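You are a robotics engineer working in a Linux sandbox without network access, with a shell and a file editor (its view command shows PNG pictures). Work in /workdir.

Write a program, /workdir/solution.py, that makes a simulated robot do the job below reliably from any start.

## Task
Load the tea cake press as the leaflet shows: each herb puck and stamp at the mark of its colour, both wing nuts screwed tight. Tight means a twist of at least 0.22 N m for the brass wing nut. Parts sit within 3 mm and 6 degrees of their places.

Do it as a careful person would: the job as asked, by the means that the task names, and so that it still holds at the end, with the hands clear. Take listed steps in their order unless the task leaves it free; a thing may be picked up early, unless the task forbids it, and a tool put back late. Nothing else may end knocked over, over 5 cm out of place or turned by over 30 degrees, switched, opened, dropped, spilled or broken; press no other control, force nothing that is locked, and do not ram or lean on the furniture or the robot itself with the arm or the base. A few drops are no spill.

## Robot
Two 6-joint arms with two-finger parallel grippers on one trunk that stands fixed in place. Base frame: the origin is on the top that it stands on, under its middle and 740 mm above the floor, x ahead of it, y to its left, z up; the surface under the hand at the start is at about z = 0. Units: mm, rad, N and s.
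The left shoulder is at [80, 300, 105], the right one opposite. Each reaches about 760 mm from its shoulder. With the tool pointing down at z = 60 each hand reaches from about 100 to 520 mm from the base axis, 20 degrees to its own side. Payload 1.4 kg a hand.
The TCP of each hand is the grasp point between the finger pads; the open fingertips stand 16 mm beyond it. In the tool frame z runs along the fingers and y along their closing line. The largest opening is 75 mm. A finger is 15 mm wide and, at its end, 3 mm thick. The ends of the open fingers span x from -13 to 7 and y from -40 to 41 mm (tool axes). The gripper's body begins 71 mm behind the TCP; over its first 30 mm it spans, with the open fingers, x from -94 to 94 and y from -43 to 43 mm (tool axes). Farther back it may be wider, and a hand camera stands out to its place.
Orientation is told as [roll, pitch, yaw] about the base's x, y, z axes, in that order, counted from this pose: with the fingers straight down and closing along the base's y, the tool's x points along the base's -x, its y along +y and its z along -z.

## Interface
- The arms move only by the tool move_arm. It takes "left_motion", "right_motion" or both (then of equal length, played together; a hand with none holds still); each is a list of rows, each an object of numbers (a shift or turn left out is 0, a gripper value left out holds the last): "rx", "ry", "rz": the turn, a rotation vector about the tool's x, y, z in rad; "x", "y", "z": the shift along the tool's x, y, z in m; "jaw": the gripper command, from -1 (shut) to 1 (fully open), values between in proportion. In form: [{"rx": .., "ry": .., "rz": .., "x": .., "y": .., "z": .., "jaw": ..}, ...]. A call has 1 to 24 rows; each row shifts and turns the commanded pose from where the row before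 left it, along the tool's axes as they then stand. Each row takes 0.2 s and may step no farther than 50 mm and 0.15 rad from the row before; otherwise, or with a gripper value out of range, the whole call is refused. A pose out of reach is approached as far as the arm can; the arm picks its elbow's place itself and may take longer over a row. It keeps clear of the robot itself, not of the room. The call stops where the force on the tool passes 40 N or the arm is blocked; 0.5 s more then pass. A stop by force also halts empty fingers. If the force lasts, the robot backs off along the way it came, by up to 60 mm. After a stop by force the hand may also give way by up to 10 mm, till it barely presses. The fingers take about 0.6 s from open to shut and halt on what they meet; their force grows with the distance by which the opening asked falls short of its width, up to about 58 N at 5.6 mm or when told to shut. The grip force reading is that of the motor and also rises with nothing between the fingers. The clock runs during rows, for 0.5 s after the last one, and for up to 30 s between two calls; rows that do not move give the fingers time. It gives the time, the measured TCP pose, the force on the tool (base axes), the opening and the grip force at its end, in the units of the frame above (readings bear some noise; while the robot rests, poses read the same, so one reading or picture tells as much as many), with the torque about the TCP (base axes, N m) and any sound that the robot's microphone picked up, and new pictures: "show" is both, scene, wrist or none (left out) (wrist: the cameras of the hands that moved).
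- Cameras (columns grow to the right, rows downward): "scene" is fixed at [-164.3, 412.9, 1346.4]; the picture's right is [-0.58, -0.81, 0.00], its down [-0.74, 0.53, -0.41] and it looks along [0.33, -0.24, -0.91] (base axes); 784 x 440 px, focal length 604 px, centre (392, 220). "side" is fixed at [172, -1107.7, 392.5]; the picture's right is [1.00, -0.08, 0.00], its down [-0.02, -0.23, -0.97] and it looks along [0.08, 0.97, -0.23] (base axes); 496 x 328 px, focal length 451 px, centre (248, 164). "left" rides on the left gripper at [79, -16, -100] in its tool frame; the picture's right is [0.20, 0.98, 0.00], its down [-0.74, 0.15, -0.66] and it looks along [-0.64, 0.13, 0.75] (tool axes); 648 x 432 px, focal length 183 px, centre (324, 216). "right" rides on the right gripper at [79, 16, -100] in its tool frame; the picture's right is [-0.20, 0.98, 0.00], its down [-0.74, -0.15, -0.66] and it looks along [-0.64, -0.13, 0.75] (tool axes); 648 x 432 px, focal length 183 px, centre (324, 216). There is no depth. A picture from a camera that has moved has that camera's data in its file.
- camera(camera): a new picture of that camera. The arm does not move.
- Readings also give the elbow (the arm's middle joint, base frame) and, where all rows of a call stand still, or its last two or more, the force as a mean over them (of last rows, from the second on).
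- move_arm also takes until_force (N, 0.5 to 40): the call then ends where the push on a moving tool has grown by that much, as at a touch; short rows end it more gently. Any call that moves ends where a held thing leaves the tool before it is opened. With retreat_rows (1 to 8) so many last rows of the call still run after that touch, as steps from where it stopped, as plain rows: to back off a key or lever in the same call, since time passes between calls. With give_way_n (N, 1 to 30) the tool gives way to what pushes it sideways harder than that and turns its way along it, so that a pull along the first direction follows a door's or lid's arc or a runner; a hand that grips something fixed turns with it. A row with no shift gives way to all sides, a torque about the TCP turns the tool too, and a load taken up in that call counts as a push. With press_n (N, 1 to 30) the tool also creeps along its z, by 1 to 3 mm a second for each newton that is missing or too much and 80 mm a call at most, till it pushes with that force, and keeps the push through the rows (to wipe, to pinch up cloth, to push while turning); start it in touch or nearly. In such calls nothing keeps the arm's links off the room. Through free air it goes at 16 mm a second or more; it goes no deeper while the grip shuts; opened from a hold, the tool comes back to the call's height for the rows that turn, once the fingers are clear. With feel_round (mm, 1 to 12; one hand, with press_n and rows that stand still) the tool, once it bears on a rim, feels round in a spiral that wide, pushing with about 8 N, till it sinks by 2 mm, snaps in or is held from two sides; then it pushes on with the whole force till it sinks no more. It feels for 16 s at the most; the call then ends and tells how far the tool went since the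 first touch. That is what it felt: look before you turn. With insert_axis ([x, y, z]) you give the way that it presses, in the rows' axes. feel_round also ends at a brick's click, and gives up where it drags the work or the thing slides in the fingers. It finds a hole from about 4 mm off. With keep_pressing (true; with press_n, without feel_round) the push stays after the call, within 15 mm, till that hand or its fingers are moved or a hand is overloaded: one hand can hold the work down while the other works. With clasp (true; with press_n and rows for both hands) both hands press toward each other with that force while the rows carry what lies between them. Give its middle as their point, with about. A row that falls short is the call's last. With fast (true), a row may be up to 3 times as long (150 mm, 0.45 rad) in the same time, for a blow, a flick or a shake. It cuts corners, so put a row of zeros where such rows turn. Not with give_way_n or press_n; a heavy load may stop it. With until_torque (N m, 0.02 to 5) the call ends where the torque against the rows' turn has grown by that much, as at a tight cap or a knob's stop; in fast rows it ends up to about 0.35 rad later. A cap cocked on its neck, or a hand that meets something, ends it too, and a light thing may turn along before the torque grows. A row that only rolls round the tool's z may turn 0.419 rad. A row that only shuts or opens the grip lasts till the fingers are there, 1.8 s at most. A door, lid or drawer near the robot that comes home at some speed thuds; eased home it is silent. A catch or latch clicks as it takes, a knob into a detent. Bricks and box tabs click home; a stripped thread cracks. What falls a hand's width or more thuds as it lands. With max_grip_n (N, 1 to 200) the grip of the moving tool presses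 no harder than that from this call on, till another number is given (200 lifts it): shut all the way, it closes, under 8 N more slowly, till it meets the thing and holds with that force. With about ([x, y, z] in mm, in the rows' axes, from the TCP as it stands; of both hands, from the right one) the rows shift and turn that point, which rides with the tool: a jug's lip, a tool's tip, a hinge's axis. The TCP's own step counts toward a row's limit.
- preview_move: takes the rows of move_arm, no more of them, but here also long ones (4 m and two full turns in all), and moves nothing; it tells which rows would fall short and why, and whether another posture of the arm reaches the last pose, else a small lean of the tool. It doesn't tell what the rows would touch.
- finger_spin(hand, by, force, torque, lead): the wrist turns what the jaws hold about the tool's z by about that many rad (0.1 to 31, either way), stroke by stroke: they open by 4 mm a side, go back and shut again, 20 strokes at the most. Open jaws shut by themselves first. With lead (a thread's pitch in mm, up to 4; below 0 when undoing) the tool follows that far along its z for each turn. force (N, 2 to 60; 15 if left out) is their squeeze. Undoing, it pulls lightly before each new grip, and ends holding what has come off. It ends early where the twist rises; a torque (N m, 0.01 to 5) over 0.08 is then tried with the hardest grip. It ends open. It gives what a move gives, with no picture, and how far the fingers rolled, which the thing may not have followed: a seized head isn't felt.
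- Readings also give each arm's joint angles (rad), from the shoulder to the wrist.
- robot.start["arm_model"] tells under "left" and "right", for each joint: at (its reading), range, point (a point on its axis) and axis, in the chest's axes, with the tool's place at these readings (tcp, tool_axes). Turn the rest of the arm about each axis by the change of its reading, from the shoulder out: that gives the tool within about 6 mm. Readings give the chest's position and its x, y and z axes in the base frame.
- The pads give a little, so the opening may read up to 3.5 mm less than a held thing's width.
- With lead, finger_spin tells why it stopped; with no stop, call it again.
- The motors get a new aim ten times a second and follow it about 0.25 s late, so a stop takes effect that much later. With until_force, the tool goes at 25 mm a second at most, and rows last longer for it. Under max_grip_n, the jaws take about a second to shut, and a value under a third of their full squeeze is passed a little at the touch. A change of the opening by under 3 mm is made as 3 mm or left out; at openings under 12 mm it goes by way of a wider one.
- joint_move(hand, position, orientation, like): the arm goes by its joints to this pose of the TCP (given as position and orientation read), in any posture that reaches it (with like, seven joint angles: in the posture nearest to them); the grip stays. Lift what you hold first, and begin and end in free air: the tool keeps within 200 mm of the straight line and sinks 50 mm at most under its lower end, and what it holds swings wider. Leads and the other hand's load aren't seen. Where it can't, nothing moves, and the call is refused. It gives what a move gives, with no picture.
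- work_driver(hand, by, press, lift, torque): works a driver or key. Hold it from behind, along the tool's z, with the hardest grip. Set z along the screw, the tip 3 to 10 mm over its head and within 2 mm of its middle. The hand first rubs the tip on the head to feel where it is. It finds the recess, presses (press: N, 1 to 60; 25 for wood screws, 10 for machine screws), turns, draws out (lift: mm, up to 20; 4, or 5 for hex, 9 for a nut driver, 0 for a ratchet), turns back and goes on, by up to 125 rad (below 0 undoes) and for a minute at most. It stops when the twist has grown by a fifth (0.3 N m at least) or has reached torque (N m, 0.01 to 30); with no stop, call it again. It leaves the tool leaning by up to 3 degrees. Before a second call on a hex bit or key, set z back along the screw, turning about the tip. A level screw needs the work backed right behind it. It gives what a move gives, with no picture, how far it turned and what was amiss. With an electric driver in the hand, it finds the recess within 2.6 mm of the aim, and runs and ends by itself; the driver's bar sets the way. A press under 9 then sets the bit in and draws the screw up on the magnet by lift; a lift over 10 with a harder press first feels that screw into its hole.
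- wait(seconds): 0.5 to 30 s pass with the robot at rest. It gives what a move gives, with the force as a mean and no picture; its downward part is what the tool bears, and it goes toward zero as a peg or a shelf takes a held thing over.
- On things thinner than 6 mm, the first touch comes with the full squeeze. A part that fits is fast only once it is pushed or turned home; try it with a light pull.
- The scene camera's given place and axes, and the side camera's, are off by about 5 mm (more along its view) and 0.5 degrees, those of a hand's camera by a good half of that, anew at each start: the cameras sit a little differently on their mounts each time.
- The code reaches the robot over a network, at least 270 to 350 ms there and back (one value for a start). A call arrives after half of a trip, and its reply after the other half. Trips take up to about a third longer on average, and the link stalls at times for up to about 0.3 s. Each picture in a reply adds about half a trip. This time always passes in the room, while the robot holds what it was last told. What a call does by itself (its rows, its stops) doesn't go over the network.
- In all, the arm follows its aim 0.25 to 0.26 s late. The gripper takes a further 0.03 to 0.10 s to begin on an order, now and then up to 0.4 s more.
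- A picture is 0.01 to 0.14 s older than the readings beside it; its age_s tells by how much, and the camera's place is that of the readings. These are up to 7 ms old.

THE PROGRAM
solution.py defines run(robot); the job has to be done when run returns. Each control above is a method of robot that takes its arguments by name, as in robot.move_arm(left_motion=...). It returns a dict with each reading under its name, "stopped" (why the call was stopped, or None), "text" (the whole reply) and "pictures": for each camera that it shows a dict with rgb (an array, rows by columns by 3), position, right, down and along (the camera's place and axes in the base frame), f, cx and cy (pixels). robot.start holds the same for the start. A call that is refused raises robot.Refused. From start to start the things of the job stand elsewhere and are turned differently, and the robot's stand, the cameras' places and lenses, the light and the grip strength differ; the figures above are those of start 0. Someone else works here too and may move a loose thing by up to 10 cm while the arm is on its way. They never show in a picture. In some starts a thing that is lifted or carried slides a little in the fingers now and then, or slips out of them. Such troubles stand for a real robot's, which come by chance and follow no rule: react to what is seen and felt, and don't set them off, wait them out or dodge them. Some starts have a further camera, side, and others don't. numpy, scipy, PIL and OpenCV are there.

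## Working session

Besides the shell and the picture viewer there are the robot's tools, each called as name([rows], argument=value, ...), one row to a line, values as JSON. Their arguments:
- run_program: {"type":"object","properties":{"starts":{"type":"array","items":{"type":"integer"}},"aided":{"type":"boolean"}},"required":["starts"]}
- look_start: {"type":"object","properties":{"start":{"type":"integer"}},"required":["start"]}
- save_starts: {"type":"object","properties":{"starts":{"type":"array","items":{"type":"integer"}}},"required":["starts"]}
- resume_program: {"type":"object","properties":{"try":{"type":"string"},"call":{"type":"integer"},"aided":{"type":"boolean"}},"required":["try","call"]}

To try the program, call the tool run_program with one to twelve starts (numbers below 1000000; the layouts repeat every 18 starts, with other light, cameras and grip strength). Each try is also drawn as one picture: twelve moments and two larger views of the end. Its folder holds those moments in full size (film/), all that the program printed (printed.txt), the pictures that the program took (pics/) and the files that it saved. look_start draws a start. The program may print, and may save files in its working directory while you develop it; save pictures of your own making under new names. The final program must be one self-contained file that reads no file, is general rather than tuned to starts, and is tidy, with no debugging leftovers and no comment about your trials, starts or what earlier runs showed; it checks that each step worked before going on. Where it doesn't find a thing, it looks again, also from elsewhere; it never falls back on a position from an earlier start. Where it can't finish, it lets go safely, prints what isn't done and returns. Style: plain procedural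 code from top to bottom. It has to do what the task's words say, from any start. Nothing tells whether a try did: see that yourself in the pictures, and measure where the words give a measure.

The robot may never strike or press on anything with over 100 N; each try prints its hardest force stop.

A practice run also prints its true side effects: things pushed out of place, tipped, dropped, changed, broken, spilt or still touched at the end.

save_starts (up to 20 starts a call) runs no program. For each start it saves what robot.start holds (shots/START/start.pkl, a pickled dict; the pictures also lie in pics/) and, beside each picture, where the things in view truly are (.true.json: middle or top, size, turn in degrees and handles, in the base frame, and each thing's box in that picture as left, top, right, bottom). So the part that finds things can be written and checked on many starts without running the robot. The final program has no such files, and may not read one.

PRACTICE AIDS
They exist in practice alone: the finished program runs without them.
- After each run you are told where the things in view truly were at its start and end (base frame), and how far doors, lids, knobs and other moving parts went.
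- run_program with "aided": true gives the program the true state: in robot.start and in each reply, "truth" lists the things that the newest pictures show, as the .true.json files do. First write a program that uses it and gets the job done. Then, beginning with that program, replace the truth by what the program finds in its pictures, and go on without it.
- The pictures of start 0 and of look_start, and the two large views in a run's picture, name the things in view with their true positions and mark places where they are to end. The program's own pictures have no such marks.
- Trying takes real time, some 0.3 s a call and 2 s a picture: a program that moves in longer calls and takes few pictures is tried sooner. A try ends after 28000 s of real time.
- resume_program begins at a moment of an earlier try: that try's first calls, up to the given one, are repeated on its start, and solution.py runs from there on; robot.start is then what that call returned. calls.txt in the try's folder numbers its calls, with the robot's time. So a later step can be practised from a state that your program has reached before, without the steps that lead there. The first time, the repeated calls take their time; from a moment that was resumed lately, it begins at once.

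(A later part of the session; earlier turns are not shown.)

```bash
cd /workdir && cat src/c_arms.py src/e_move.py; cat devrun.py t_view.py ed.py
```

```text
# ---------------------------------------------------------------- the arms and their errors

JOINTS = [0, 1, 3, 4, 5, 6]
REACH_MARGIN, STRETCHED_ELBOW = 0.015, 0.4
OFFSET_SPREAD = np.radians([0.8, 0.8, 0.8, 2.4, 2.4, 2.4])
PLAY_SPREAD = np.radians([0.25, 0.2, 0.25, 0.35, 0.3, 0.3])
STAND_SPREAD = np.array([9, 7, 4, 0.008, 0.008, 0.005])
MOUNT_SPREAD = np.array([2.5, 2.5, 2.5, 0.005, 0.005, 0.005])


def read_pose(reply, hand):
    roll, pitch, yaw = reply[hand + "_orientation"]
    return pose(reply[hand + "_position"], (0, 0, yaw)) @ pose(rotation=(0, pitch, 0)) \
        @ pose(rotation=(roll, 0, 0)) @ FINGERS_DOWN


def make_arm(start, hand, slots):
    """An arm's geometry and state. offsets, play, stand and mount are its slots in the filter."""
    model, chest = start["arm_model"][hand], np.array(start["chest position"])
    points, axes = np.array(model["point"])[JOINTS] + chest, np.array(model["axis"])[JOINTS]
    axes /= norm(axes, axis=1, keepdims=True)
    twists = np.zeros((6, 4, 4))
    twists[:, :3, :3], twists[:, :3, 3] = np.cross(np.eye(3), axes[:, None]), np.cross(points, axes)
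    tool = read_pose(start, hand)
    angles = np.array(start[hand + "_joint angles"])[JOINTS]
    return SimpleNamespace(hand=hand, points=points, axes=axes, twists=twists, at=angles, tool=tool,
                           limits=np.array(model["range"])[JOINTS], foot=pose((*points[0, :2], 0)),
                           camera=inv(tool) @ make_view(start["pictures"][hand]).camera,
                           offsets=slots[0], play=slots[1], stand=slots[2], mount=slots[3],
                           angles=angles, read=tool, gap=start[hand + "_finger_gap"], part=None, grip=None,
                           first_grip=None, width=None, margin=REACH_MARGIN)


def forward(arm, angles):
    """The tool's poses and Jacobians for rows of joint angles."""
    turned = (np.atleast_2d(angles) - arm.at)[:, :, None, None]
    joints = np.eye(4) + np.sin(turned) * arm.twists + (1 - np.cos(turned)) * (arm.twists @ arm.twists)
    frames = [joints[:, 0]]
    for k in range(1, 6):
        frames.append(frames[-1] @ joints[:, k])
    tools, frames = frames[-1] @ arm.tool, np.stack(frames, axis=1)
    axes = (frames[..., :3, :3] @ arm.axes[..., None])[..., 0]
    points = (frames[..., :3, :3] @ arm.points[..., None])[..., 0] + frames[..., :3, 3]
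    return tools, np.concatenate([np.cross(axes, tools[:, None, :3, 3] - points), axes], axis=2).transpose(0, 2, 1)


def bearing(arm, places):
    """The direction from the arm's foot to poses."""
    return np.arctan2(places[..., 1, 3] - arm.foot[1, 3], places[..., 0, 3] - arm.foot[0, 3])


def inverse(arm, tools):
    """Joint angles for tool poses; a pose out of reach gives NaN."""
    tools = np.reshape(tools, (-1, 4, 4))
    angles = np.tile([0.0, 0.2, 1.1, 1.3, 1.57, 0.0], (len(tools), 1))
    angles[:, 0] = arm.axes[0, 2] * bearing(arm, tools)
    angles[:, 5] = arm.axes[5, 2] * wrap(np.arctan2(-tools[:, 1, 0], -tools[:, 0, 0]) - bearing(arm, tools))
    scale = np.array([1, 1, 1, 200, 200, 200])[:, None]
    for _ in range(14):
        now, slopes = forward(arm, angles)
        twist = np.cross(now[:, :3, :3], tools[:, :3, :3], axis=1).sum(axis=2) / 2
        misses, slopes = np.c_[tools[:, :3, 3] - now[:, :3, 3], twist][..., None] * scale, slopes * scale
        if np.abs(misses).max() < 0.01:
            break
        across = slopes.transpose(0, 2, 1)
        steps = np.linalg.solve(across @ slopes + 30 * np.eye(6), across @ misses)[..., 0]
        angles += steps * 0.5 / np.maximum(np.abs(steps).max(axis=1, keepdims=True), 0.5)
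    return np.where(np.abs(misses).max(axis=1) < 0.5, angles, np.nan)


def make_part(role, colour):
    """A part's state. Its kind is its role unless it has fallen over, which it may have once it is upset.
    rest is where it was picked up; tried lists the failed grips; turned and starts follow a nut down its thread."""
    return SimpleNamespace(role=role, kind=role, colour=colour, place=None, lost=True, upset=False, seated=False,
                           rest=None, tried=[], turned=0.0, starts=[])


def make_job(robot):
    """The state of the job. guess and doubt are the mean and the covariance of the Kalman filter:
    each arm's joint offsets, joint play, stand and camera mount, then x, y and yaw of each landmark."""
    parts = [make_part(role, colour)
             for role, colours in (("ring", [None] * 3), ("puck", COLOURS), ("stamp", COLOURS), ("beam", [None]),
                                   ("collar", [None] * 2), ("nut", [None] * 2)) for colour in colours]
    landmarks = [SimpleNamespace(kind=kind, colour=None, place=None, slot=48 + 3 * i + np.arange(3), missed=True,
                                 sighted=False)
                 for i, kind in enumerate(("bed", "board", "board"))]
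    spread = np.r_[np.tile(np.r_[OFFSET_SPREAD, PLAY_SPREAD, STAND_SPREAD, MOUNT_SPREAD], 2), np.ones(9)]
    return SimpleNamespace(robot=robot, reply=robot.start, parts=parts, landmarks=landmarks, bed=landmarks[0],
                           arms=[make_arm(robot.start, *each) for each in zip(HANDS, np.arange(48).reshape(2, 4, 6))],
                           seated={}, marks=np.zeros((3, 3)), guess=np.zeros(len(spread)), doubt=np.diag(spread ** 2))


def other_arm(job, arm):
    return job.arms[arm is job.arms[0]]


def known_landmarks(job):
    return [landmark for landmark in job.landmarks if landmark.place is not None]


def joint_error(job, arm):
    return job.guess[arm.offsets] + job.guess[arm.play]


def stand_of(job, arm):
    return arm.foot @ from_step(job.guess[arm.stand]) @ inv(arm.foot)


def tools_at(job, arm, angles):
    """Where the tool truly is at rows of joint readings, as far as the filter knows."""
    return stand_of(job, arm) @ forward(arm, angles + joint_error(job, arm))[0]


def tool_of(job, arm):
    return tools_at(job, arm, arm.angles)[0]


def angles_for(job, arm, tools):
    """The joint readings that put the tool at true poses, and the room that they leave
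    to the ends of their ranges and to a stretched elbow."""
    angles = inverse(arm, inv(stand_of(job, arm)) @ tools) - joint_error(job, arm)
    rooms = np.c_[angles - arm.limits[:, 0], arm.limits[:, 1] - angles, (angles[:, 2] - STRETCHED_ELBOW) / 2]
    return angles, np.nan_to_num(rooms.min(axis=1), nan=-1)


def mount_of(job, arm):
    return arm.camera @ from_step(job.guess[arm.mount])


def note(job, reply):
    """Take in a reply's readings. What is known of a joint's play fades as the joint turns."""
    job.reply = reply
    for arm in job.arms:
        arm.read, arm.gap = read_pose(reply, arm.hand), reply[arm.hand + "_finger_gap"]
        angles = inverse(arm, arm.read)[0]
        if not norm(angles - np.array(reply[arm.hand + "_joint angles"])[JOINTS]) < 0.02:
            angles = np.array(reply[arm.hand + "_joint angles"])[JOINTS]
        kept = np.ones(len(job.guess))
        kept[arm.play] = np.exp(-np.abs(angles - arm.angles) / 0.3 - 0.05 * (np.abs(angles - arm.angles).max() > 0.001))
        job.guess, job.doubt = kept * job.guess, kept[:, None] * job.doubt * kept
        job.doubt[arm.play, arm.play] += (1 - kept[arm.play] ** 2) * PLAY_SPREAD ** 2
        arm.angles = angles


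def carried(place, origin, twists):
    """The steps of a thing, in its own frame, that twists (shift at origin, turn) in the outer frame give it."""
    back = place[:3, :3].T
    return np.vstack([back @ (twists[:3] + np.cross(twists[3:], place[:3, 3] - origin, axis=0)), back @ twists[3:]])


def mount_slopes(job, arm, place):
    """How a thing at this pose (tool frame) seems to step as the filter's values grow."""
    slopes = np.zeros((6, len(job.guess)))
    slopes[:, arm.mount] = -carried(inv(mount_of(job, arm)) @ place, np.zeros(3), np.eye(6))
    return slopes


def landmark_slopes(job, arm, landmark):
    tools, jacobians = forward(arm, arm.angles + joint_error(job, arm))
    place = inv(stand_of(job, arm)) @ landmark.place
    slopes = mount_slopes(job, arm, inv(tools[0]) @ place)
    slopes[:, arm.offsets] = slopes[:, arm.play] = -carried(place, tools[0, :3, 3], jacobians[0])
    slopes[:, arm.stand] = -carried(landmark.place, arm.foot[:3, 3], np.eye(6))
    slopes[:, landmark.slot] = carried(landmark.place, landmark.place[:3, 3], np.eye(6)[:, [0, 1, 5]])
    return slopes


def learn(job, slopes, spread, fit):
    """Update the filter by a fit that began at its prediction. Parts move along with the nearest landmark."""
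    pull, information = job.doubt @ slopes.T, 0.3 * fit.information
    job.guess = job.guess + pull @ np.linalg.solve(spread, fit.step)
    job.doubt = job.doubt - pull @ np.linalg.solve(np.eye(6) + information @ spread, information) @ pull.T
    job.doubt = (job.doubt + job.doubt.T) / 2
    known = known_landmarks(job)
    riders = [(part, min(known, key=lambda landmark: apart(landmark.place, part.place)))
              for part in job.parts if part.place is not None]
    for landmark in known:
        x, y, yaw = job.guess[landmark.slot]
        change = upright(x, y, 0, yaw) @ inv(landmark.place)
        for thing in [landmark] + [part for part, nearest in riders if nearest is landmark]:
            thing.place = change @ thing.place


def set_landmark(job, landmark, place):
    """Enter a landmark at a new place; what stands on it has gone along."""
    place = upright(*place[:2, 3], 0, heading(place))
    if landmark.place is not None:
        if landmark.kind == "board" and abs(wrap(heading(place) - heading(landmark.place))) > np.pi / 2:
            place = place @ upright(0, 0, 0, np.pi)
        for part in job.parts:
            if part.place is not None and stands_on(landmark, part.place[None, :3, 3])[0]:
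                part.place = place @ inv(landmark.place) @ part.place
    landmark.place, landmark.missed = place, False
    job.guess[landmark.slot] = *place[:2, 3], heading(place)
    job.doubt[landmark.slot], job.doubt[:, landmark.slot] = 0, 0
    job.doubt[landmark.slot, landmark.slot] = np.square((10, 10, 0.03))


def stands_on(landmark, points):
    half_size = (120, 48) if landmark.kind == "bed" else (133, 98)
    return (np.abs(apply(inv(landmark.place), points)[:, :2]) < half_size).all(axis=1)


# ---------------------------------------------------------------- moving

HIGH, LOW = 170.0, 105.0
HAND_CAMERA = slab(45, 45, -165, -78, 65)
ROBOT = np.vstack([circle(radius, z, 24, x, y)
                   for x, y, radius, top in ((0, 0, 65, 330), (60, 300, 55, 150), (60, -300, 55, 150))
                   for z in range(0, top, 25)])


def obstacles(job, but=None):
    """Points on everything that stands in the work area, but for one part."""
    things = [thing for thing in job.parts + job.landmarks
              if thing.place is not None and thing is not but and not in_hand(job, thing)]
    return np.vstack([apply(thing.place, SHAPES[thing.kind].hull) for thing in things] + [np.zeros((0, 3))])


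def distance_to(solids, places, points):
    """For each pose of the solids, about how far they stay from the points."""
    nearest = np.full(len(places), 60.0)
    for i, place in enumerate(places):
        local = apply(inv(place), points[np.abs(points[:, :2] - place[:2, 3]).max(axis=1) < 170])
        for body in solids:
            nearest[i] = (local @ body.planes[:, :3].T + body.planes[:, 3]).max(axis=1).min(initial=nearest[i])
    return nearest


def clearance(tools, points, gap, travel=0):
    return distance_to(gripper_solids(round(gap), travel) + [HAND_CAMERA], tools, points)


def landmark_points(job):
    return np.vstack([apply(each.place, SHAPES[each.kind].hull) for each in known_landmarks(job)])


def front_edge(job):
    """The leaflet stands behind the bed and the boards; this is the x up to which the table is free."""
    return landmark_points(job)[:, 0].max()


def trespass(job, tools, gap):
    """How far the hand reaches below the floor under it, and past the plane in which the leaflet may lean."""
    corners = np.vstack([body.vertices for body in gripper_solids(round(gap)) + [HAND_CAMERA]])
    points = corners @ tools[:, :3, :3].transpose(0, 2, 1) + tools[:, None, :3, 3]
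    floors = floor_under(job, points.reshape(-1, 3)).reshape(len(tools), -1)
    beyond = points[..., 0] - 0.3 * points[..., 2] - front_edge(job) - 20
    return (floors - points[..., 2]).max(axis=1), beyond.max(axis=1)


def leaned(job, arm, tools):
    """Joint readings for the poses, each leaned outward about the pads as little as it takes to be in reach."""
    tools = np.array(tools).reshape(-1, 4, 4)
    for _ in range(25):
        angles, room = angles_for(job, arm, tools)
        if room.min() > arm.margin:
            return angles
        for i in np.flatnonzero(room <= arm.margin):
            direction, pads = bearing(arm, tools[i]), pose(apply(tools[i], (0, 0, PAD)))
            lean = min(arm.margin + 0.007 - room[i], 0.04) * np.array([np.sin(direction), -np.cos(direction), 0])
            tools[i] = pads @ pose(rotation=lean) @ inv(pads) @ tools[i]
    raise Mishap(f"the {arm.hand} arm cannot reach there")


def rows_through(arm, waypoints, stride, swing=0.14):
    """Rows that take the arm from where it is through joint readings."""
    path = [arm.angles]
    for end in waypoints:
        samples = forward(arm, np.linspace(path[-1], end, 7))[0]
        steps = np.array([to_step(inv(a) @ b) for a, b in zip(samples, samples[1:])])
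        count = int(6 * max(norm(steps[:, :3], axis=1).max() / stride, norm(steps[:, 3:], axis=1).max() / swing)) + 1
        path += list(np.linspace(path[-1], end, count + 1)[1:])
    tools = [arm.read, *forward(arm, np.array(path[1:]))[0]]
    steps = [to_step(inv(a) @ b) / (1000, 1000, 1000, 1, 1, 1) for a, b in zip(tools, tools[1:])]
    return [dict(zip(("x", "y", "z", "rx", "ry", "rz"), step.tolist())) for step in steps]


def back_into_range(job, arm):
    """An arm follows no rows while a joint is past the end of its range; lift the hand out of that by the joints."""
    arm.margin = min(arm.margin + 0.02, 0.055)
    if ((arm.angles < arm.limits[:, 0]) | (arm.angles > arm.limits[:, 1])).any():
        if arm.part is None:
            loosen(job, arm)
        goal = forward(arm, leaned(job, arm, lifted(tool_of(job, arm), 20)))[0][0] @ FINGERS_DOWN
        orientation = np.array([np.arctan2(goal[2, 1], goal[2, 2]), -np.arcsin(goal[2, 0]), heading(goal)])
        note(job, job.robot.joint_move(hand=arm.hand, position=goal[:3, 3].tolist(), orientation=orientation.tolist()))


def loosen(job, arm):
    """Open the fingers a little if they squeeze something."""
    if job.reply[arm.hand + "_grasp_force"] > 3:
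        note(job, job.robot.move_arm(**{arm.hand + "_motion": [jaw(arm.gap + 12)]}))


def lose(job, arm):
    part, arm.part = arm.part, None
    x, y = (tool_of(job, arm) @ arm.grip)[:2, 3]
    part.place = upright(x, y, BOARD_TOP, heading(tool_of(job, arm)))
    forget(part)
    raise Mishap(f"the {part.kind} slipped out of the fingers")


def play(job, arm, rows, picture=False, **options):
    """Send rows to an arm. Tells why the arm stopped early, if it did."""
    rows = rows + [{}] * picture
    while rows:
        batch, rows = rows[:24], rows[24:]
        show = "wrist" if picture and not rows else "none"
        note(job, job.robot.move_arm(**{arm.hand + "_motion": batch}, show=show, **options))
        stopped = job.reply["stopped"] or ("out of reach" if "out of reach" in job.reply["text"] else None)
        if arm.part is not None and ("left the tool" in (stopped or "") or arm.gap < max(arm.width - 7, 1)):
            lose(job, arm)
        if stopped == "out of reach":
            back_into_range(job, arm)
        if stopped:
            return stopped
    return None


def jaw(gap):
    return dict(jaw=float(np.clip(2 * gap / FULL_GAP - 1, -1, 1)))


def line(a, b, spacing=30.0):
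    """Poses along the straight way from a to b."""
    step = to_step(inv(a) @ b)
    count = int(max(norm(step[:3]) / spacing, norm(step[3:]) / 0.25)) + 1
    return np.array([a @ from_step(step * (i + 1) / count) for i in range(count)])


def move(job, arm, goal, picture=False, stride=40.0, **options):
    """Go straight to a true pose."""
    rows = rows_through(arm, leaned(job, arm, line(tool_of(job, arm), goal)), stride)
    return play(job, arm, rows, picture, **options)


def climb(arm, tool, height):
    """Poses from this one up to a height. Close to its foot, an arm gets up there only farther out."""
    offset, rise = tool[:2, 3] - arm.foot[:2, 3], max(height - tool[2, 3], 0)
    ups = np.linspace(0, rise, int(rise / 30) + 2)
    outs = (ups > 0) * np.maximum((60 + 70 * ramp(tool[2, 3] + ups, 90, HIGH)) / norm(offset) - 1, 0)
    return [pose((*out * offset, up)) @ tool for out, up in zip(outs, ups)]


def crossing(job, arm, start, end, height):
    """Joint readings that swing the hand from over one pose to over another."""
    ends = leaned(job, arm, [climb(arm, tool, height)[-1] for tool in (start, end)])
    tools = tools_at(job, arm, np.linspace(*ends, int(np.abs(ends[1] - ends[0]).max() / 0.2) + 2))
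    tools[:, 2, 3] = np.linspace(tools[0, 2, 3], tools[-1, 2, 3], len(tools))
    return leaned(job, arm, tools)


def travel(job, arm, goal, picture=False, gap=None):
    """Rise, swing over at the lowest height that clears everything, and come down to a true pose."""
    make_way(job, arm, goal)
    start, points = tool_of(job, arm), np.vstack([obstacles(job), ROBOT])
    for height in np.linspace(LOW, HIGH, 4) if job.bed.sighted else [HIGH]:
        over = crossing(job, arm, start, goal, height)
        tools = tools_at(job, arm, np.vstack([np.linspace(a, b, 4) for a, b in zip(over, over[1:])]))
        room = clearance(tools, points, max(arm.gap, gap or 0)).min()
        if arm.part is not None:
            room = min(room, distance_to(SHAPES[arm.part.kind].solids, tools @ arm.grip, points).min())
        if room > 16:
            break
    rise, fall = leaned(job, arm, climb(arm, start, height)[1:]), leaned(job, arm, climb(arm, goal, height)[-2::-1])
    rows = rows_through(arm, np.vstack([rise, over[1:], fall]), 32 if arm.part else 45)
    if gap is not None:
        rows[len(rise) - 1].update(jaw(gap))
    stopped = play(job, arm, rows, picture)
    if stopped:
        raise Mishap(f"the {arm.hand} arm was stopped on its way ({stopped})")


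def allowed(job, arm, tool):
    """Whether the robot lets the hand come down to a pose and a little aside of it; near its own body it may not."""
    if apart(tool, arm.foot) > 260 and norm(tool[:2, 3]) > 220:
        return True
    try:
        down = leaned(job, arm, climb(arm, tool, HIGH)[-2::-1] + [pose(shift) @ tool for shift in circle(3, 0, 4)])
        over = crossing(job, arm, tool_of(job, arm), tool, HIGH)[::-2][::-1]
        rows = rows_through(arm, np.vstack([over, down]), 1000, 3)
        verdict = job.robot.preview_move(**{arm.hand + "_motion": rows})["text"]
        return "fall short" not in verdict or "meet the other arm" in verdict
    except (Mishap, job.robot.Refused):
        return False


def facing(arm, x, y, z, twist=0.0):
    """The pose with the fingers down at a point, turned away from the arm's foot."""
    return upright(x, y, z, bearing(arm, pose((x, y, z))) + twist) @ FINGERS_DOWN


def park(job, arm):
    goal = facing(arm, 190, 1.55 * arm.foot[1, 3], HIGH)
    if apart(tool_of(job, arm), goal) > 30:
        travel(job, arm, goal)


def make_way(job, arm, goal):
    """Take the other hand aside if this one is going near it."""
    other = other_arm(job, arm)
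    if np.sign(arm.foot[1, 3]) * (goal[1, 3] - tool_of(job, other)[1, 3]) < 280:
        park(job, other)
import sys,os,pickle,time,traceback,copy,cv2,numpy as np
sys.path.insert(0,'/workdir')
import sol,dev
class Proxy:
    def __init__(s,robot,n0=0):
        s.r=robot; s.start=robot.start; s.Refused=robot.Refused; s.n=n0; s.log=[]; s.t=open('trace.txt','w'); s.pics=0; s.job=None; s.bed=None; s.t0=time.time(); s.keep(robot.start,'start',{})
    def keep(s,r,name,k):
        r=dict(r); r['pictures']={c:dict(p,rgb=cv2.imencode('.png',p['rgb'])[1]) for c,p in r.get('pictures',{}).items()}; r['call']=(s.n,name,k); s.pics+=len(r['pictures'])
        if s.job is not None: r['job']=s.freeze()
        s.log.append(r)
    def freeze(s):
        j=copy.copy(s.job); j.robot=None; j.reply={k:v for k,v in j.reply.items() if k!='pictures'}; return pickle.dumps(j)
    def trace(s,*w): s.t.write('%d '%s.n+' '.join(map(dev.fmt,w))+'\n'); s.t.flush()
    def __getattr__(s,name):
        f=getattr(s.r,name)
        def call(**k):
            r=f(**k); s.n+=1; s.keep(r,name,k)
            h='left' if 'left_motion' in k else 'right' if 'right_motion' in k else k.get('hand')
            if h and h+'_position' in r:
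                s.trace('>',name,h,len(k.get(h+'_motion',[])),{a:b for a,b in k.items() if a not in(h+'_motion','show','hand')} or '',np.array(r[h+'_position']),'F',np.array(r[h+'_wrist_force']),'Mz',r[h+'_moment'][2],'gap',r[h+'_finger_gap'],r[h+'_grasp_force'],r['stopped'] or '',*[l for l in r['text'].split('\n') if 'reach' in l or 'ound' in l or 'eard' in l])
            if r.get('truth') and s.job is not None and h and h+'_position' in r: s.truth(r,h)
            return r
        return call
    def truth(s,r,h):
        T=[dev.tt(t)+(t,) for t in r['truth']]
        for t in T:
            if t[0]=='bed': s.bed=t[2]
        p=sol.pose(r[h+'_position'])
        for k,c,pl,t in T:
            if k in sol.HEIGHT and sol.apart(pl,p)<28 and abs(t['centre'][2]-p[2,3])<50 and getattr(s,'bed',None) is not None:
                q=(np.linalg.inv(s.bed)@pl)[:3,3]
                if abs(q[0])<130 and abs(q[1])<50: s.trace('TRUTH',k,q,'tilt',t['tilt'],'yaw',t['yaw'])
def main(robot,body):
    res=open('/workdir/resume.txt').read().split() if robot.start['clock']>0 else None
    p=Proxy(robot,int(res[1]) if res else 0); sol.trace=p.trace
    if res:
        L=pickle.load(open(f'/workdir/runs/{res[0]}/log.pkl','rb'))
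        job=pickle.loads([r for r in L if r['call'][0]==p.n+1][0]['job']); job.robot=p; job.reply=robot.start; del L
    else: job=sol.make_job(p)
    p.job=job
    try: body(job)
    except Exception: traceback.print_exc(limit=-3,file=sys.stdout)
    finally:
        p.log.append(dict(call=(p.n+1,'end',{}),job=p.freeze(),pictures={}))
        pickle.dump(p.log,open('log.pkl','wb')); print('calls',p.n,'pics',p.pics,'real %.0f s'%(time.time()-p.t0),'cpu %.0f'%time.process_time(),'clock',job.reply.get('clock'))
import sys,pickle,cv2,sol
from sol import *
from dev import *
L=loadlog(f'runs/{sys.argv[1]}/log.pkl'); by={r['call'][0]:r for r in L}
tiles=[]; z=2 if len(sys.argv)<=3 else 1
for n in map(int,sys.argv[2:]):
    r=by[n]; job=pickle.loads(by[n+1]['job']); job.reply=r
    arm=[a for a in job.arms if a.hand in r['pictures']][0]
    v=hand_view(job,arm); rgb=r['pictures'][arm.hand]['rgb']
    im=overlay(job,v,np.uint8(np.clip(rgb*1.2,0,255)),z); cv2.putText(im,str(n),(5,20),0,.7,(0,255,255),2); tiles.append(im)
if len(tiles)>1:
    while len(tiles)%2: tiles.append(tiles[0]*0)
    tiles=[np.hstack(tiles[i:i+2]) for i in range(0,len(tiles),2)]
cv2.imwrite('v/a.png',np.vstack(tiles))
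def sub(f,a,b,n=1):
    s=open(f).read(); assert s.count(a)>=1,(f,a); open(f,'w').write(s.replace(a,b) if n==0 else s.replace(a,b,n))
def cut(f,a,b,new):
    s=open(f).read(); i=s.index(a); j=s.index(b,i+1) if b else len(s); open(f,'w').write(s[:i]+new+s[j:])
A,B,C,D,E,F,G,H,I,J=['/workdir/src/'+x for x in 'a_base.py b_vision.py c_arms.py d_look.py e_move.py f_survey.py g_grasp.py h_insert.py i_nuts.py j_run.py'.split()]
```

```bash
cd /workdir && cat dev_solution.py x_feel.py; awk '$1>=208 && $1<=222' runs/042_start39/trace.txt | cut -c1-220 | grep -v landmark; echo ......; awk '$1>=300 && $1<=316' runs/042_start39/trace.txt | cut -c1-220 | grep -v landmark
```

```text
import sys
sys.path.insert(0,'/workdir')
import devrun,sol
def run(robot): devrun.main(robot,sol.do_job)
import sys
sys.path.insert(0,'/workdir')
import devrun,sol,dev
from sol import *
def truth(job,arm,tag):
    r=job.robot.camera(camera=arm.hand); T=[dev.tt(t)+(t,) for t in r['truth']]
    r2=job.robot.camera(camera='scene'); T+=[dev.tt(t)+(t,) for t in r2['truth']]
    bed=[t[2] for t in T if t[0]=='bed'][0]
    for k,c,pl,t in T:
        if k=='nut' and apart(pl,tool_of(job,arm))<60: dev.show(tag,(inv(bed)@pl)[:3,3],t['centre'],'tilt',t['tilt'],'read',np.array(job.reply[arm.hand+'_position']),'F',np.array(job.reply[arm.hand+'_wrist_force'])); break
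def body(job):
    arm=[a for a in job.arms if a.part is not None][0]
    note(job,job.reply)
    truth(job,arm,'inserted')
    axis=(tool_of(job,arm)[:3,:3].T@(0,0,-1)).tolist()
    t0=job.reply['clock']
    play(job,arm,[{}],press_n=8,feel_round=3,insert_axis=axis)
    print(job.reply['text'][:900]); print('took',job.reply['clock']-t0)
    truth(job,arm,'felt')
def run(robot): devrun.main(robot,body)
208 > move_arm left 1  [195.3 -5.2 21.4] F [1.3 -4.2 -0.6] Mz 0.03 gap 38.60 0.10 
209 > move_arm left 1  [195.5 -7.1 20.9] F [-1.3 4.0 0.6] Mz -0.04 gap 38.60 0.10 
210 > move_arm left 1 {'max_grip_n': 58} [195.7 -6.6 20.5] F [-0.9 1.1 -0.1] Mz -0.02 gap 18.30 59.60 
210 gripped nut 18.30 [-0.2 0.1 0.1 | 0.0 0.0 0.1]
211 > move_arm left 2  [195.7 -6.5 39.3] F [-0.1 0.1 -1.2] Mz -0.03 gap 18.30 59.30 
213 > move_arm left 19  [181.3 151.4 152.1] F [0.8 -1.0 0.1] Mz -0.02 gap 18.30 59.50 
213 held nut 0.35 0.92 0.72 [-4.0 0.4 -1.1 | -0.0 -0.8 -0.3]
213 slid nut 0.25 [-3.7 -0.0 -1.4 | 0.1 0.6 -15.5]
213 ERR [-4.5 0.9 25.0 | 0.1 -0.8 -0.5]
214 > move_arm left 2  [184.3 149.3 143.9] F [0.5 -0.1 0.5] Mz -0.01 gap 18.30 59.30 
214 held nut 0.10 0.45 0.64 [1.0 0.3 0.5 | -0.1 0.5 0.9]
214 slid nut 0.24 [-4.7 -0.0 -0.6 | -0.1 0.2 -15.4]
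214 ERR [-0.7 1.2 16.9 | 0.0 -0.8 -0.1]
215 > move_arm left 2  [185.8 147.3 142.8] F [-1.4 0.2 -1.6] Mz 0.01 gap 18.30 59.20 
215 held nut 0.11 0.47 0.64 [0.8 0.2 0.1 | -0.0 0.5 1.3]
215 slid nut 0.19 [-4.4 -0.0 -0.7 | -0.1 -0.5 -18.0]
215 ERR [1.5 0.3 15.8 | 0.1 0.1 -0.1]
216 > move_arm left 2  [184.5 147.3 142.6] F [-0.1 0.5 0.4] Mz -0.05 gap 18.30 59.20 
216 held nut 0.11 0.42 0.64 [0.8 0.4 0.9 | -0.2 -0.1 0.6]
216 slid nut 0.22 [-5.1 -0.1 -0.3 | 0.1 1.2 -17.4]
216 ERR [0.4 0.3 15.4 | 0.2 0.1 0.0]
217 > move_arm left 3 {'until_force': 12} [185.1 147.3 134.1] F [1.7 -2.0 1.8] Mz 0.02 gap 18.30 58.70 
217 held nut 0.50 0.99 0.72 [-4.0 0.2 -1.2 | -0.1 -1.4 0.5]
217 slid nut 0.31 [-5.6 0.1 0.2 | 0.1 0.9 -15.1]
217 ERR [1.1 0.2 7.1 | 0.1 -0.8 1.2]
217 inserted 1.13 -1.43 [0.0 0.0 0.0]
218 > move_arm left 1  [184.9 147.1 134.0] F [0.9 -1.2 5.6] Mz 0.02 gap 18.30 59.00 
219 > move_arm left 6 {'until_torque': 0.25} [183.2 144.9 133.8] F [0.0 -2.1 5.2] Mz 0.04 gap 18.30 58.80 
220 > move_arm left 1  [182.3 145.9 132.6] F [1.8 -1.0 0.2] Mz 0.02 gap 60.50 0.10 
221 > move_arm left 2 {'fast': True} [182.9 150.9 132.1] F [0.3 -1.7 1.8] Mz 0.01 gap 60.50 0.00 
221 nut 0.58 [-0.5 -0.3 1.3 | -0.1 -0.0 -1.5] [-101.6 -0.3 114.1] 0.21 0.16
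222 > move_arm left 1  [182.2 151.7 132.9] F [-0.7 -1.2 -0.8] Mz 0.06 gap 60.50 0.00 
......
300 > move_arm left 14  [216.5 1.7 66.5] F [0.5 -0.1 0.8] Mz 0.00 gap 40.20 0.00 
300 part nut None 0.46 1.00 1.00 [5.8 4.9 0.7 | -1.0 0.4 3.4]
300 form {'nut tilted by 90 degrees': np.float64(0.13), 'nut tilted by 140 degrees': np.float64(0.3), 'nut tilted by 180 degrees': np.float64(0.4)}
301 > move_arm left 2  [221.1 9.3 45.5] F [0.7 0.7 0.7] Mz 0.00 gap 40.20 0.20 
301 part nut None 0.42 1.00 1.00 [0.7 0.1 -0.2 | -0.2 -0.2 -3.3]
301 form {'nut tilted by 90 degrees': np.float64(0.09), 'nut tilted by 140 degrees': np.float64(0.17), 'nut tilted by 180 degrees': np.float64(0.32)}
302 > move_arm left 2  [219.9 9.6 20.7] F [-0.3 3.7 0.3] Mz 0.04 gap 40.20 0.10 
303 > move_arm left 1 {'max_grip_n': 58} [220.7 9.9 21.1] F [-0.1 0.4 0.1] Mz 0.02 gap 18.70 59.20 
303 gripped nut 18.70 [0.3 -0.0 -0.2 | 0.3 0.1 -0.0]
304 > move_arm left 2  [220.9 9.3 39.2] F [-0.6 0.5 -2.5] Mz 0.02 gap 18.70 58.80 
305 > move_arm left 24  [285.8 82.9 169.2] F [-1.6 1.3 -1.0] Mz -0.04 gap 18.70 59.00 
306 > move_arm left 13  [380.9 131.2 148.7] F [2.4 -0.5 0.1] Mz -0.02 gap 18.70 58.90 
306 held nut 0.48 1.00 0.66 [0.6 -0.0 1.0 | -0.2 -0.1 -0.3]
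306 slid nut 0.48 [0.2 -0.1 1.8 | -0.1 0.2 -0.3]
306 ERR [-1.8 0.6 24.4 | 0.5 -0.0 -0.3]
307 > move_arm left 2  [381.0 131.2 140.2] F [2.1 0.1 0.5] Mz -0.01 gap 18.70 59.00 
307 held nut 0.41 1.00 0.66 [0.6 0.0 0.9 | -0.1 0.0 -0.5]
307 slid nut 0.41 [0.4 -0.0 1.5 | -0.1 -0.1 -0.6]
307 ERR [-1.3 0.4 15.1 | 0.2 0.2 -0.1]
308 > move_arm left 2  [381.7 132.2 140.8] F [-1.4 0.3 -1.5] Mz -0.01 gap 18.70 59.20 
308 held nut 0.41 1.00 0.66 [0.9 0.1 0.6 | -0.1 -0.1 -0.5]
308 slid nut 0.41 [0.9 0.1 0.6 | -0.1 -0.4 -0.6]
308 ERR [-0.1 -0.0 15.7 | 0.1 0.0 0.0]
309 > move_arm left 3 {'until_force': 12} [382.4 132.1 134.2] F [3.2 -0.6 4.3] Mz 0.02 gap 18.70 59.20 
309 held nut 0.39 1.00 0.66 [0.7 0.1 0.8 | -0.1 -0.3 -0.6]
309 slid nut 0.39 [0.7 0.1 1.0 | -0.1 -0.8 -0.8]
309 ERR [-0.5 -0.8 9.6 | -0.1 0.1 -0.0]
309 inserted 0.97 1.10 [0.0 0.0 0.0]
310 > move_arm left 1  [381.9 131.6 133.8] F [3.7 -0.3 6.3] Mz 0.03 gap 18.70 59.10 
311 > move_arm left 6 {'until_torque': 0.25} [379.4 131.5 135.5] F [-1.8 2.1 2.5] Mz 0.04 gap 18.70 59.20 
312 > move_arm left 1  [379.3 131.7 135.7] F [2.7 -1.2 1.3] Mz -0.02 gap 59.70 0.00 
313 > move_arm left 3 {'fast': True} [385.0 131.3 131.1] F [0.5 -1.0 0.2] Mz 0.01 gap 59.70 0.00 
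313 nut 0.09 [0.3 -0.8 0.1 | 0.0 0.0 9.8] [103.2 -1.3 115.4] 0.22 0.17
313 nut 0.11 [0.3 0.7 -0.1 | -0.0 0.0 0.3] [99.0 -0.6 115.1] 0.22 0.17
313 MISHAP the nut is not on its post
314 > move_arm left 2  [385.0 131.5 167.7] F [0.9 -0.8 -1.1] Mz 0.03 gap 59.70 0.00 
315 > move_arm left 23  [361.7 149.4 170.3] F [2.0 -0.5 0.9] Mz 0.04 gap 74.90 0.10 
315 sits nut 0.06 1.00 [-0.1 0.6 -0.3 | -0.1 -0.0 5.7]
316 > move_arm left 19  [358.6 147.1 169.6] F [-2.2 0.4 -0.8] Mz -0.03 gap 74.90 0.10 
316 sits nut 0.08 1.00 [0.2 0.0 0.4 | -0.0 0.0 -0.5]
```

```bash
cd /workdir && grep -h "inserted" runs/04[0-2]_*/trace.txt | wc -l; grep -n MISHAP runs/042_*/trace.txt | cut -c1-150; awk '$1>=100 && $1<=135' runs/042_start334/trace.txt | cut -c1-220 | grep -v landmark
```

```text
470
runs/042_start308/trace.txt:610:207 MISHAP the nut is not where or how it was
runs/042_start308/trace.txt:620:211 MISHAP the nut is not where or how it was
runs/042_start312/trace.txt:477:140 MISHAP the beam slipped out of the fingers
runs/042_start312/trace.txt:630:195 MISHAP the nut slipped out of the fingers
runs/042_start331/trace.txt:126:31 MISHAP the ring is not where or how it was
runs/042_start333/trace.txt:217:60 MISHAP the puck is not where or how it was
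runs/042_start333/trace.txt:229:62 MISHAP the puck is not where or how it was
runs/042_start334/trace.txt:481:128 MISHAP the stamp did not go in
runs/042_start334/trace.txt:911:303 MISHAP the nut is not on its post
runs/042_start334/trace.txt:981:320 MISHAP the nut is not where or how it was
runs/042_start39/trace.txt:126:28 MISHAP the ring is not where or how it was
runs/042_start39/trace.txt:875:313 MISHAP the nut is not on its post
runs/042_start39/trace.txt:945:331 MISHAP the nut is not where or how it was
runs/042_start39/trace.txt:961:333 MISHAP the nut is not where or how it was
runs/042_start39/trace.txt:1036:349 MISHAP the nut is not where or how it was
100 > move_arm right 2  [306.2 -215.0 60.2] F [2.5 1.2 -1.4] Mz -0.01 gap 25.90 32.90 
101 > move_arm left 20  [187.5 473.8 170.9] F [-1.2 -0.9 -1.3] Mz 0.00 gap 75.00 0.10 
102 > move_arm right 24  [274.2 169.8 104.5] F [1.4 3.8 -0.5] Mz -0.02 gap 25.90 33.30 
102 held stamp 0.56 0.89 0.62 [0.2 -0.0 -0.4 | -0.0 -0.2 -0.1]
102 part ring None 0.93 1.00 0.42 [0.1 -1.0 0.2 | -1.6 -0.0 0.3]
102 ERR [4.8 -8.0 20.1 | -1.3 -1.5 0.3]
103 > move_arm right 2  [278.4 176.8 101.4] F [-3.4 -6.3 -2.9] Mz 0.04 gap 25.90 33.10 
103 held stamp 0.62 0.87 0.62 [0.2 0.2 -0.3 | -0.4 -1.5 0.0]
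103 part ring None 0.87 1.00 0.38 [0.4 -1.4 0.4 | -2.1 -0.5 -0.8]
103 ERR [-1.4 0.8 17.3 | -0.6 -1.2 -0.1]
104 > move_arm right 2  [278.7 175.4 98.8] F [2.6 3.5 -0.1] Mz 0.01 gap 25.90 33.50 
104 held stamp 0.53 0.97 0.62 [0.0 0.3 0.0 | -0.3 -1.4 -0.0]
104 part ring None 0.88 1.00 0.38 [-0.0 0.1 0.1 | 0.2 -0.0 0.1]
104 ERR [-0.9 -0.2 14.3 | -0.2 -0.2 -0.3]
105 > move_arm right 2  [278.9 173.7 100.3] F [1.8 4.0 0.1] Mz -0.01 gap 25.90 33.10 
105 held stamp 0.50 0.96 0.62 [-0.1 0.3 -0.2 | -0.3 -1.2 -0.0]
105 part ring None 0.94 1.00 0.41 [-0.1 -0.2 0.3 | -0.4 0.2 -1.0]
105 ERR [-0.0 -0.4 15.9 | 0.2 0.6 0.0]
106 > move_arm right 4 {'until_force': 12} [277.3 173.4 95.5] F [-4.7 -7.5 -1.9] Mz 0.01 gap 25.90 33.20 stopped in row 4 (right hand): the force on the tool changed by as much as was asked; the commanded pose now lies o
106 held stamp 0.63 1.00 0.52 [0.4 0.2 0.1 | -0.3 -1.8 0.0]
106 part ring None 0.95 1.00 0.45 [-0.3 -0.6 -0.0 | -1.1 0.2 -0.9]
106 ERR [2.1 -0.0 12.4 | -0.1 0.0 -0.1]
106 inserted 2.11 12.43 [0.0 0.0 0.0]
107 > move_arm right 2  [276.8 175.9 98.0] F [0.0 -1.7 -1.3] Mz -0.03 gap 25.90 33.70 
107 held stamp 0.49 1.00 0.62 [0.2 0.3 -0.4 | -0.1 -1.6 -0.0]
107 slid stamp 0.59 [1.0 0.0 0.9 | -0.1 -3.4 0.1]
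107 part ring None 0.94 1.00 0.43 [-0.2 -0.6 0.5 | -0.9 0.3 -1.6]
107 ERR [-0.6 1.5 14.1 | 0.4 0.1 0.0]
108 > move_arm right 2  [276.4 175.4 99.0] F [2.1 1.8 -0.5] Mz 0.04 gap 25.90 33.70 
108 held stamp 0.51 0.97 0.62 [-0.1 0.4 -0.0 | -0.2 -1.2 -0.0]
108 part ring None 0.94 1.00 0.45 [-0.1 -0.7 0.3 | -1.2 0.2 -0.6]
108 ERR [-1.5 1.3 15.1 | 0.1 0.4 0.1]
109 > move_arm right 2  [276.5 173.3 102.0] F [-4.4 -7.1 -3.7] Mz 0.01 gap 25.90 33.70 
109 held stamp 0.40 0.99 0.62 [0.2 -0.0 -0.3 | 0.0 -0.1 -0.0]
109 slid stamp 0.49 [0.2 -0.2 -2.1 | 0.3 1.9 0.0]
109 part ring None 0.95 1.00 0.48 [-0.2 -0.8 0.1 | -1.3 0.4 -1.4]
109 ERR [0.8 0.2 18.0 | 0.1 1.0 -0.3]
110 > move_arm right 4 {'until_force': 20} [274.8 173.6 93.3] F [2.3 -2.4 12.6] Mz 0.04 gap 25.90 32.90 
110 held stamp 0.60 1.00 0.49 [-0.0 0.3 -0.3 | -0.1 -1.3 -0.0]
110 part ring None 0.96 1.00 0.49 [-0.0 -0.2 0.1 | -0.5 -0.2 -1.2]
110 ERR [0.4 0.5 11.8 | 0.3 -0.4 -0.2]
110 inserted 0.72 11.82 [-0.0 0.1 0.4]
111 > move_arm right 2  [275.1 173.9 93.8] F [-1.5 -5.5 5.5] Mz 0.01 gap 25.90 34.00 
111 held stamp 0.60 1.00 0.49 [-0.1 0.3 0.0 | -0.3 -1.3 -0.0]
111 part ring None 0.96 1.00 0.47 [0.0 0.0 -0.1 | 0.0 0.0 0.2]
111 ERR [-0.2 0.5 12.1 | -0.3 -0.2 -0.2]
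112 > move_arm right 2  [275.7 173.9 94.9] F [1.4 0.9 5.1] Mz -0.02 gap 25.90 33.70 
112 held stamp 0.54 1.00 0.49 [0.3 -0.0 -0.4 | -0.1 -0.6 -0.1]
112 part ring None 0.95 1.00 0.47 [-0.3 -0.4 0.4 | -0.7 0.6 -3.9]
112 ERR [0.0 0.7 11.8 | -0.2 0.6 0.1]
113 > move_arm right 2  [276.8 173.6 95.7] F [2.4 0.9 1.0] Mz -0.02 gap 25.90 33.30 
113 held stamp 0.61 1.00 0.48 [0.0 0.3 -0.3 | -0.2 -1.4 -0.0]
113 part ring None 0.94 1.00 0.49 [0.2 0.2 0.1 | 0.4 -0.4 -2.3]
113 ERR [0.7 1.1 11.9 | -0.2 -1.0 0.2]
114 > move_arm right 3 {'until_force': 20} [275.7 173.4 93.7] F [4.3 0.3 13.6] Mz 0.04 gap 25.90 32.90 
114 held stamp 0.52 1.00 0.48 [0.7 -0.2 -1.0 | 0.3 -0.2 -0.1]
114 part ring None 0.92 1.00 0.43 [-0.1 0.1 -0.4 | 0.1 -0.1 -0.9]
114 ERR [0.8 0.7 11.3 | 1.0 2.2 -0.2]
114 inserted 1.17 11.32 [-0.0 0.1 0.4]
115 > move_arm right 2  [275.8 179.1 89.5] F [-2.4 -2.4 -2.0] Mz 0.03 gap 25.90 33.40 
115 held stamp 0.64 1.00 0.46 [0.8 -0.2 -1.5 | 0.6 -0.2 -0.1]
115 part ring None 0.77 1.00 0.35 [1.3 -1.0 0.2 | -0.1 -1.8 -1.8]
115 ERR [-4.6 2.9 4.6 | 0.2 -0.4 -0.1]
116 > move_arm right 2  [276.4 173.9 100.4] F [2.4 5.1 0.0] Mz -0.01 gap 25.90 33.60 
116 held stamp 0.52 0.92 0.62 [0.7 -0.1 -0.9 | 0.5 0.0 -0.0]
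116 part ring None 0.95 1.00 0.42 [0.1 -0.1 0.1 | -0.3 -0.0 -2.0]
116 ERR [-2.3 -1.0 15.8 | -0.4 -0.6 0.5]
117 > move_arm right 2  [277.8 173.3 100.0] F [-2.9 -4.2 -3.1] Mz 0.00 gap 25.90 33.70 
117 held stamp 0.52 0.97 0.62 [0.6 -0.2 -0.8 | 0.4 0.3 -0.0]
117 part ring None 0.95 1.00 0.44 [-0.0 0.2 -0.1 | 0.1 0.0 -0.9]
117 ERR [-1.0 -0.0 15.8 | 0.0 -0.1 0.1]
118 > move_arm right 4 {'until_force': 20} [276.0 174.2 93.1] F [2.5 -1.0 12.0] Mz -0.03 gap 25.90 33.50 
118 held stamp 0.48 1.00 0.48 [0.5 -0.2 -0.7 | 0.3 0.5 -0.1]
118 slid stamp 0.72 [1.7 -0.2 -1.0 | -0.3 -3.8 0.1]
118 part ring None 0.94 1.00 0.48 [-0.9 0.4 -0.1 | 0.6 1.1 -1.6]
118 ERR [0.9 0.5 10.9 | -0.7 -2.8 -0.2]
118 inserted 1.03 10.85 [-0.0 0.1 0.4]
119 > move_arm right 2  [276.6 172.9 95.3] F [3.9 1.7 8.7] Mz 0.02 gap 25.90 33.60 
119 held stamp 0.73 0.95 0.49 [0.0 -0.0 0.4 | -0.4 -0.2 0.2]
119 part ring None 0.93 1.00 0.40 [-0.1 0.1 -0.2 | 0.1 0.1 -1.9]
119 ERR [0.8 0.4 12.0 | -0.3 -0.1 0.2]
120 > move_arm right 2  [275.5 173.9 96.1] F [5.5 4.3 4.4] Mz 0.01 gap 25.90 33.30 
120 held stamp 0.70 0.97 0.49 [0.2 0.0 0.2 | -0.2 -0.3 0.0]
120 part ring None 0.89 1.00 0.38 [-0.0 0.0 -0.2 | 0.1 0.0 -1.1]
120 ERR [-0.4 0.2 11.7 | 0.1 -0.8 0.2]
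121 > move_arm right 2  [274.0 171.3 97.0] F [3.5 4.6 -0.2] Mz 0.04 gap 25.90 33.60 
121 held stamp 0.74 0.98 0.49 [0.0 -0.1 0.2 | -0.4 -0.1 0.1]
121 part ring None 0.90 1.00 0.39 [0.0 0.1 -0.1 | 0.1 0.1 -2.1]
121 ERR [0.4 -3.3 11.7 | -0.4 -0.7 0.0]
122 > move_arm right 3 {'until_force': 20} [273.1 172.7 93.6] F [-0.4 -4.8 8.6] Mz -0.03 gap 26.10 33.50 
122 held stamp 0.70 0.96 0.49 [0.4 0.1 0.3 | -0.3 -1.1 0.1]
122 part ring None 0.78 1.00 0.36 [-1.0 0.6 0.0 | 0.1 0.1 -1.3]
122 ERR [-0.7 -2.6 11.7 | 0.0 0.4 -0.2]
122 inserted 2.73 11.66 [-0.0 0.1 0.4]
123 > move_arm right 2  [273.7 173.0 94.5] F [-4.9 -6.8 1.4] Mz -0.04 gap 25.90 33.50 
123 held stamp 0.69 0.96 0.49 [0.4 0.1 0.4 | -0.2 -1.1 0.1]
123 part ring None 0.83 1.00 0.37 [-0.1 0.0 -0.0 | 0.1 0.2 -1.2]
123 ERR [-0.7 -2.5 11.7 | -0.3 0.3 -0.2]
124 > move_arm right 2  [278.4 173.1 95.4] F [-1.4 -3.5 -1.7] Mz 0.00 gap 25.90 33.30 
124 held stamp 0.70 1.00 0.50 [0.7 0.0 -0.0 | -0.1 -1.4 0.0]
124 part ring None 0.95 1.00 0.42 [0.1 0.0 -0.2 | 0.1 0.0 -0.1]
124 ERR [2.2 1.4 11.1 | 0.6 -1.3 0.3]
125 > move_arm right 2  [278.7 172.0 97.7] F [-0.6 -1.6 -2.3] Mz 0.01 gap 25.90 33.90 
125 held stamp 0.61 0.95 0.57 [0.5 0.1 0.2 | -0.2 -1.3 0.0]
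125 part ring None 0.94 1.00 0.40 [-0.0 0.1 0.0 | 0.1 0.1 0.7]
125 ERR [1.6 -0.0 13.3 | 0.1 -0.7 0.3]
126 > move_arm right 3 {'until_force': 20} [276.0 171.6 93.7] F [-2.1 -6.7 6.9] Mz 0.03 gap 25.90 33.30 
126 held stamp 0.65 0.94 0.52 [0.7 0.1 0.2 | -0.2 -1.4 0.0]
126 part ring None 0.89 1.00 0.38 [-0.3 0.1 -0.1 | 0.1 0.1 -0.6]
126 ERR [1.8 -0.6 11.8 | 0.3 1.4 -0.2]
126 inserted 2.00 11.78 [-0.0 0.1 0.4]
127 > move_arm right 2  [275.4 174.2 94.5] F [-1.6 -5.5 3.2] Mz 0.04 gap 25.90 33.50 
127 held stamp 0.69 0.95 0.49 [0.6 0.1 0.2 | -0.2 -1.3 0.1]
127 part ring None 0.88 1.00 0.38 [0.0 -0.0 0.2 | 0.2 0.1 1.2]
127 ERR [0.4 -0.3 11.4 | -0.0 -0.2 0.0]
128 > move_arm right 3 {'until_force': 20} [275.8 178.1 81.7] F [-0.5 -3.2 4.1] Mz 0.01 gap 26.10 33.40 
128 held stamp 0.46 1.00 0.34 [0.7 -0.4 -0.5 | 0.5 0.5 -0.1]
128 part ring None 0.50 1.00 0.28 [0.5 -0.5 0.2 | 0.3 -0.0 -0.8]
128 ERR [-3.8 2.8 -1.5 | 0.6 0.2 0.1]
128 inserted 4.70 -1.49 [-0.0 0.1 0.4]
128 MISHAP the stamp did not go in
129 > move_arm right 18  [328.2 -117.8 56.0] F [-0.5 -0.6 -1.6] Mz -0.01 gap 26.10 33.30 
129 part stamp green 0.83 0.85 1.00 [0.2 1.2 0.2 | 1.7 0.4 -3.9]
129 part collar None 0.91 1.00 1.00 [-0.4 -1.4 0.1 | -0.3 -0.2 -0.2]
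129 part collar None 0.96 1.00 1.00 [-0.5 0.0 0.4 | -0.6 1.0 -0.8]
129 part nut None 0.76 1.00 1.00 [0.4 -0.2 0.4 | 0.2 -1.3 0.1]
129 part nut None 0.84 1.00 0.89 [-0.5 -0.5 0.9 | 0.1 0.0 0.5]
129 held stamp 0.60 0.77 0.60 [0.9 -0.2 0.3 | 0.2 -0.1 -0.1]
130 > move_arm right 3 {'until_force': 12} [326.5 -115.5 44.5] F [0.6 -0.4 -1.2] Mz 0.00 gap 26.10 33.30 
131 > move_arm right 1  [326.4 -114.8 44.3] F [0.5 0.2 1.1] Mz -0.02 gap 39.10 0.10 
132 > move_arm right 2  [325.5 -116.2 72.4] F [0.3 -0.6 -1.7] Mz 0.01 gap 39.10 0.00 
132 plans 2.55
133 > move_arm right 17  [188.4 -464.3 174.1] F [0.8 -1.9 1.5] Mz 0.01 gap 39.10 0.10 
134 > move_arm left 24  [321.6 -123.5 109.1] F [-3.6 6.2 -1.7] Mz 0.01 gap 46.90 0.00 
135 > move_arm left 2  [321.1 -122.6 89.4] F [-3.0 5.2 -1.7] Mz 0.01 gap 46.90 0.00 
135 part stamp yellow 0.76 0.93 1.00 [1.7 -0.1 -0.7 | -1.1 -2.9 0.1]
135 part stamp green 0.70 0.98 1.00 [1.0 -0.6 -0.9 | -1.2 -1.0 -0.4]
135 part collar None 0.89 1.00 1.00 [0.7 -1.0 -0.6 | 0.3 0.2 -0.2]
135 part collar None 0.79 1.00 1.00 [0.6 -0.6 -0.9 | -1.0 -0.1 0.7]
135 part nut None 0.72 0.92 1.00 [0.2 -0.2 -0.3 | 0.4 -0.1 0.4]
135 part nut None 0.77 1.00 0.61 [0.5 -0.1 0.2 | 0.0 -0.1 -0.0]
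```

```bash
cd /workdir && cat t_crop.py && python t_crop.py 042_start334:105 042_start334:110 042_start334:115 042_start334:128; ls -la v/a.png
```

```text
"""t_crop.py run:call ... ; crops with the overlay as believed BEFORE the picture (b) or after (default)"""
import sys,pickle,cv2,sol
from sol import *
from dev import *
tiles=[]; logs={}
for a in sys.argv[1:]:
    run,n,*f=a.split(':'); n=int(n)
    if run not in logs: logs[run]={r['call'][0]:r for r in pickle.load(open(f'runs/{run}/log.pkl','rb'))}
    by=logs[run]; r=dict(by[n]); r['pictures']={k:dict(q,rgb=cv2.imdecode(q['rgb'],1)) for k,q in r['pictures'].items()}
    job=pickle.loads(by[n if 'b' in f else n+1]['job']); job.reply=r
    if 'b' in f: note(job,r)
    arm=[a for a in job.arms if a.hand in r['pictures']][0]
    v=hand_view(job,arm); rgb=r['pictures'][arm.hand]['rgb']; z=5
    im=np.uint8(np.clip((rgb/255)**0.75*300,0,255))
    im=overlay(job,v,im,z) if 'n' not in f else cv2.resize(im[:,:,::-1],None,fx=z,fy=z,interpolation=cv2.INTER_CUBIC)
    c=project(v,apply(inv(mount_of(job,arm)),[[0,0,16]]))[0]*z
    x,y=int(c[0]),int(c[1]); t=im[max(y-190,0):y+170,x-180:x+180].copy()
    t=cv2.resize(t,(360,360)); cv2.putText(t,a[-9:],(5,20),0,.6,(0,255,255),2); tiles.append(t)
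while len(tiles)%4: tiles.append(tiles[0]*0)
cv2.imwrite('v/a.png',np.vstack([np.hstack(tiles[i:i+4]) for i in range(0,len(tiles),4)]))
-rw-r--r-- 1 agent agent 593844 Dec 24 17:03 v/a.png
```

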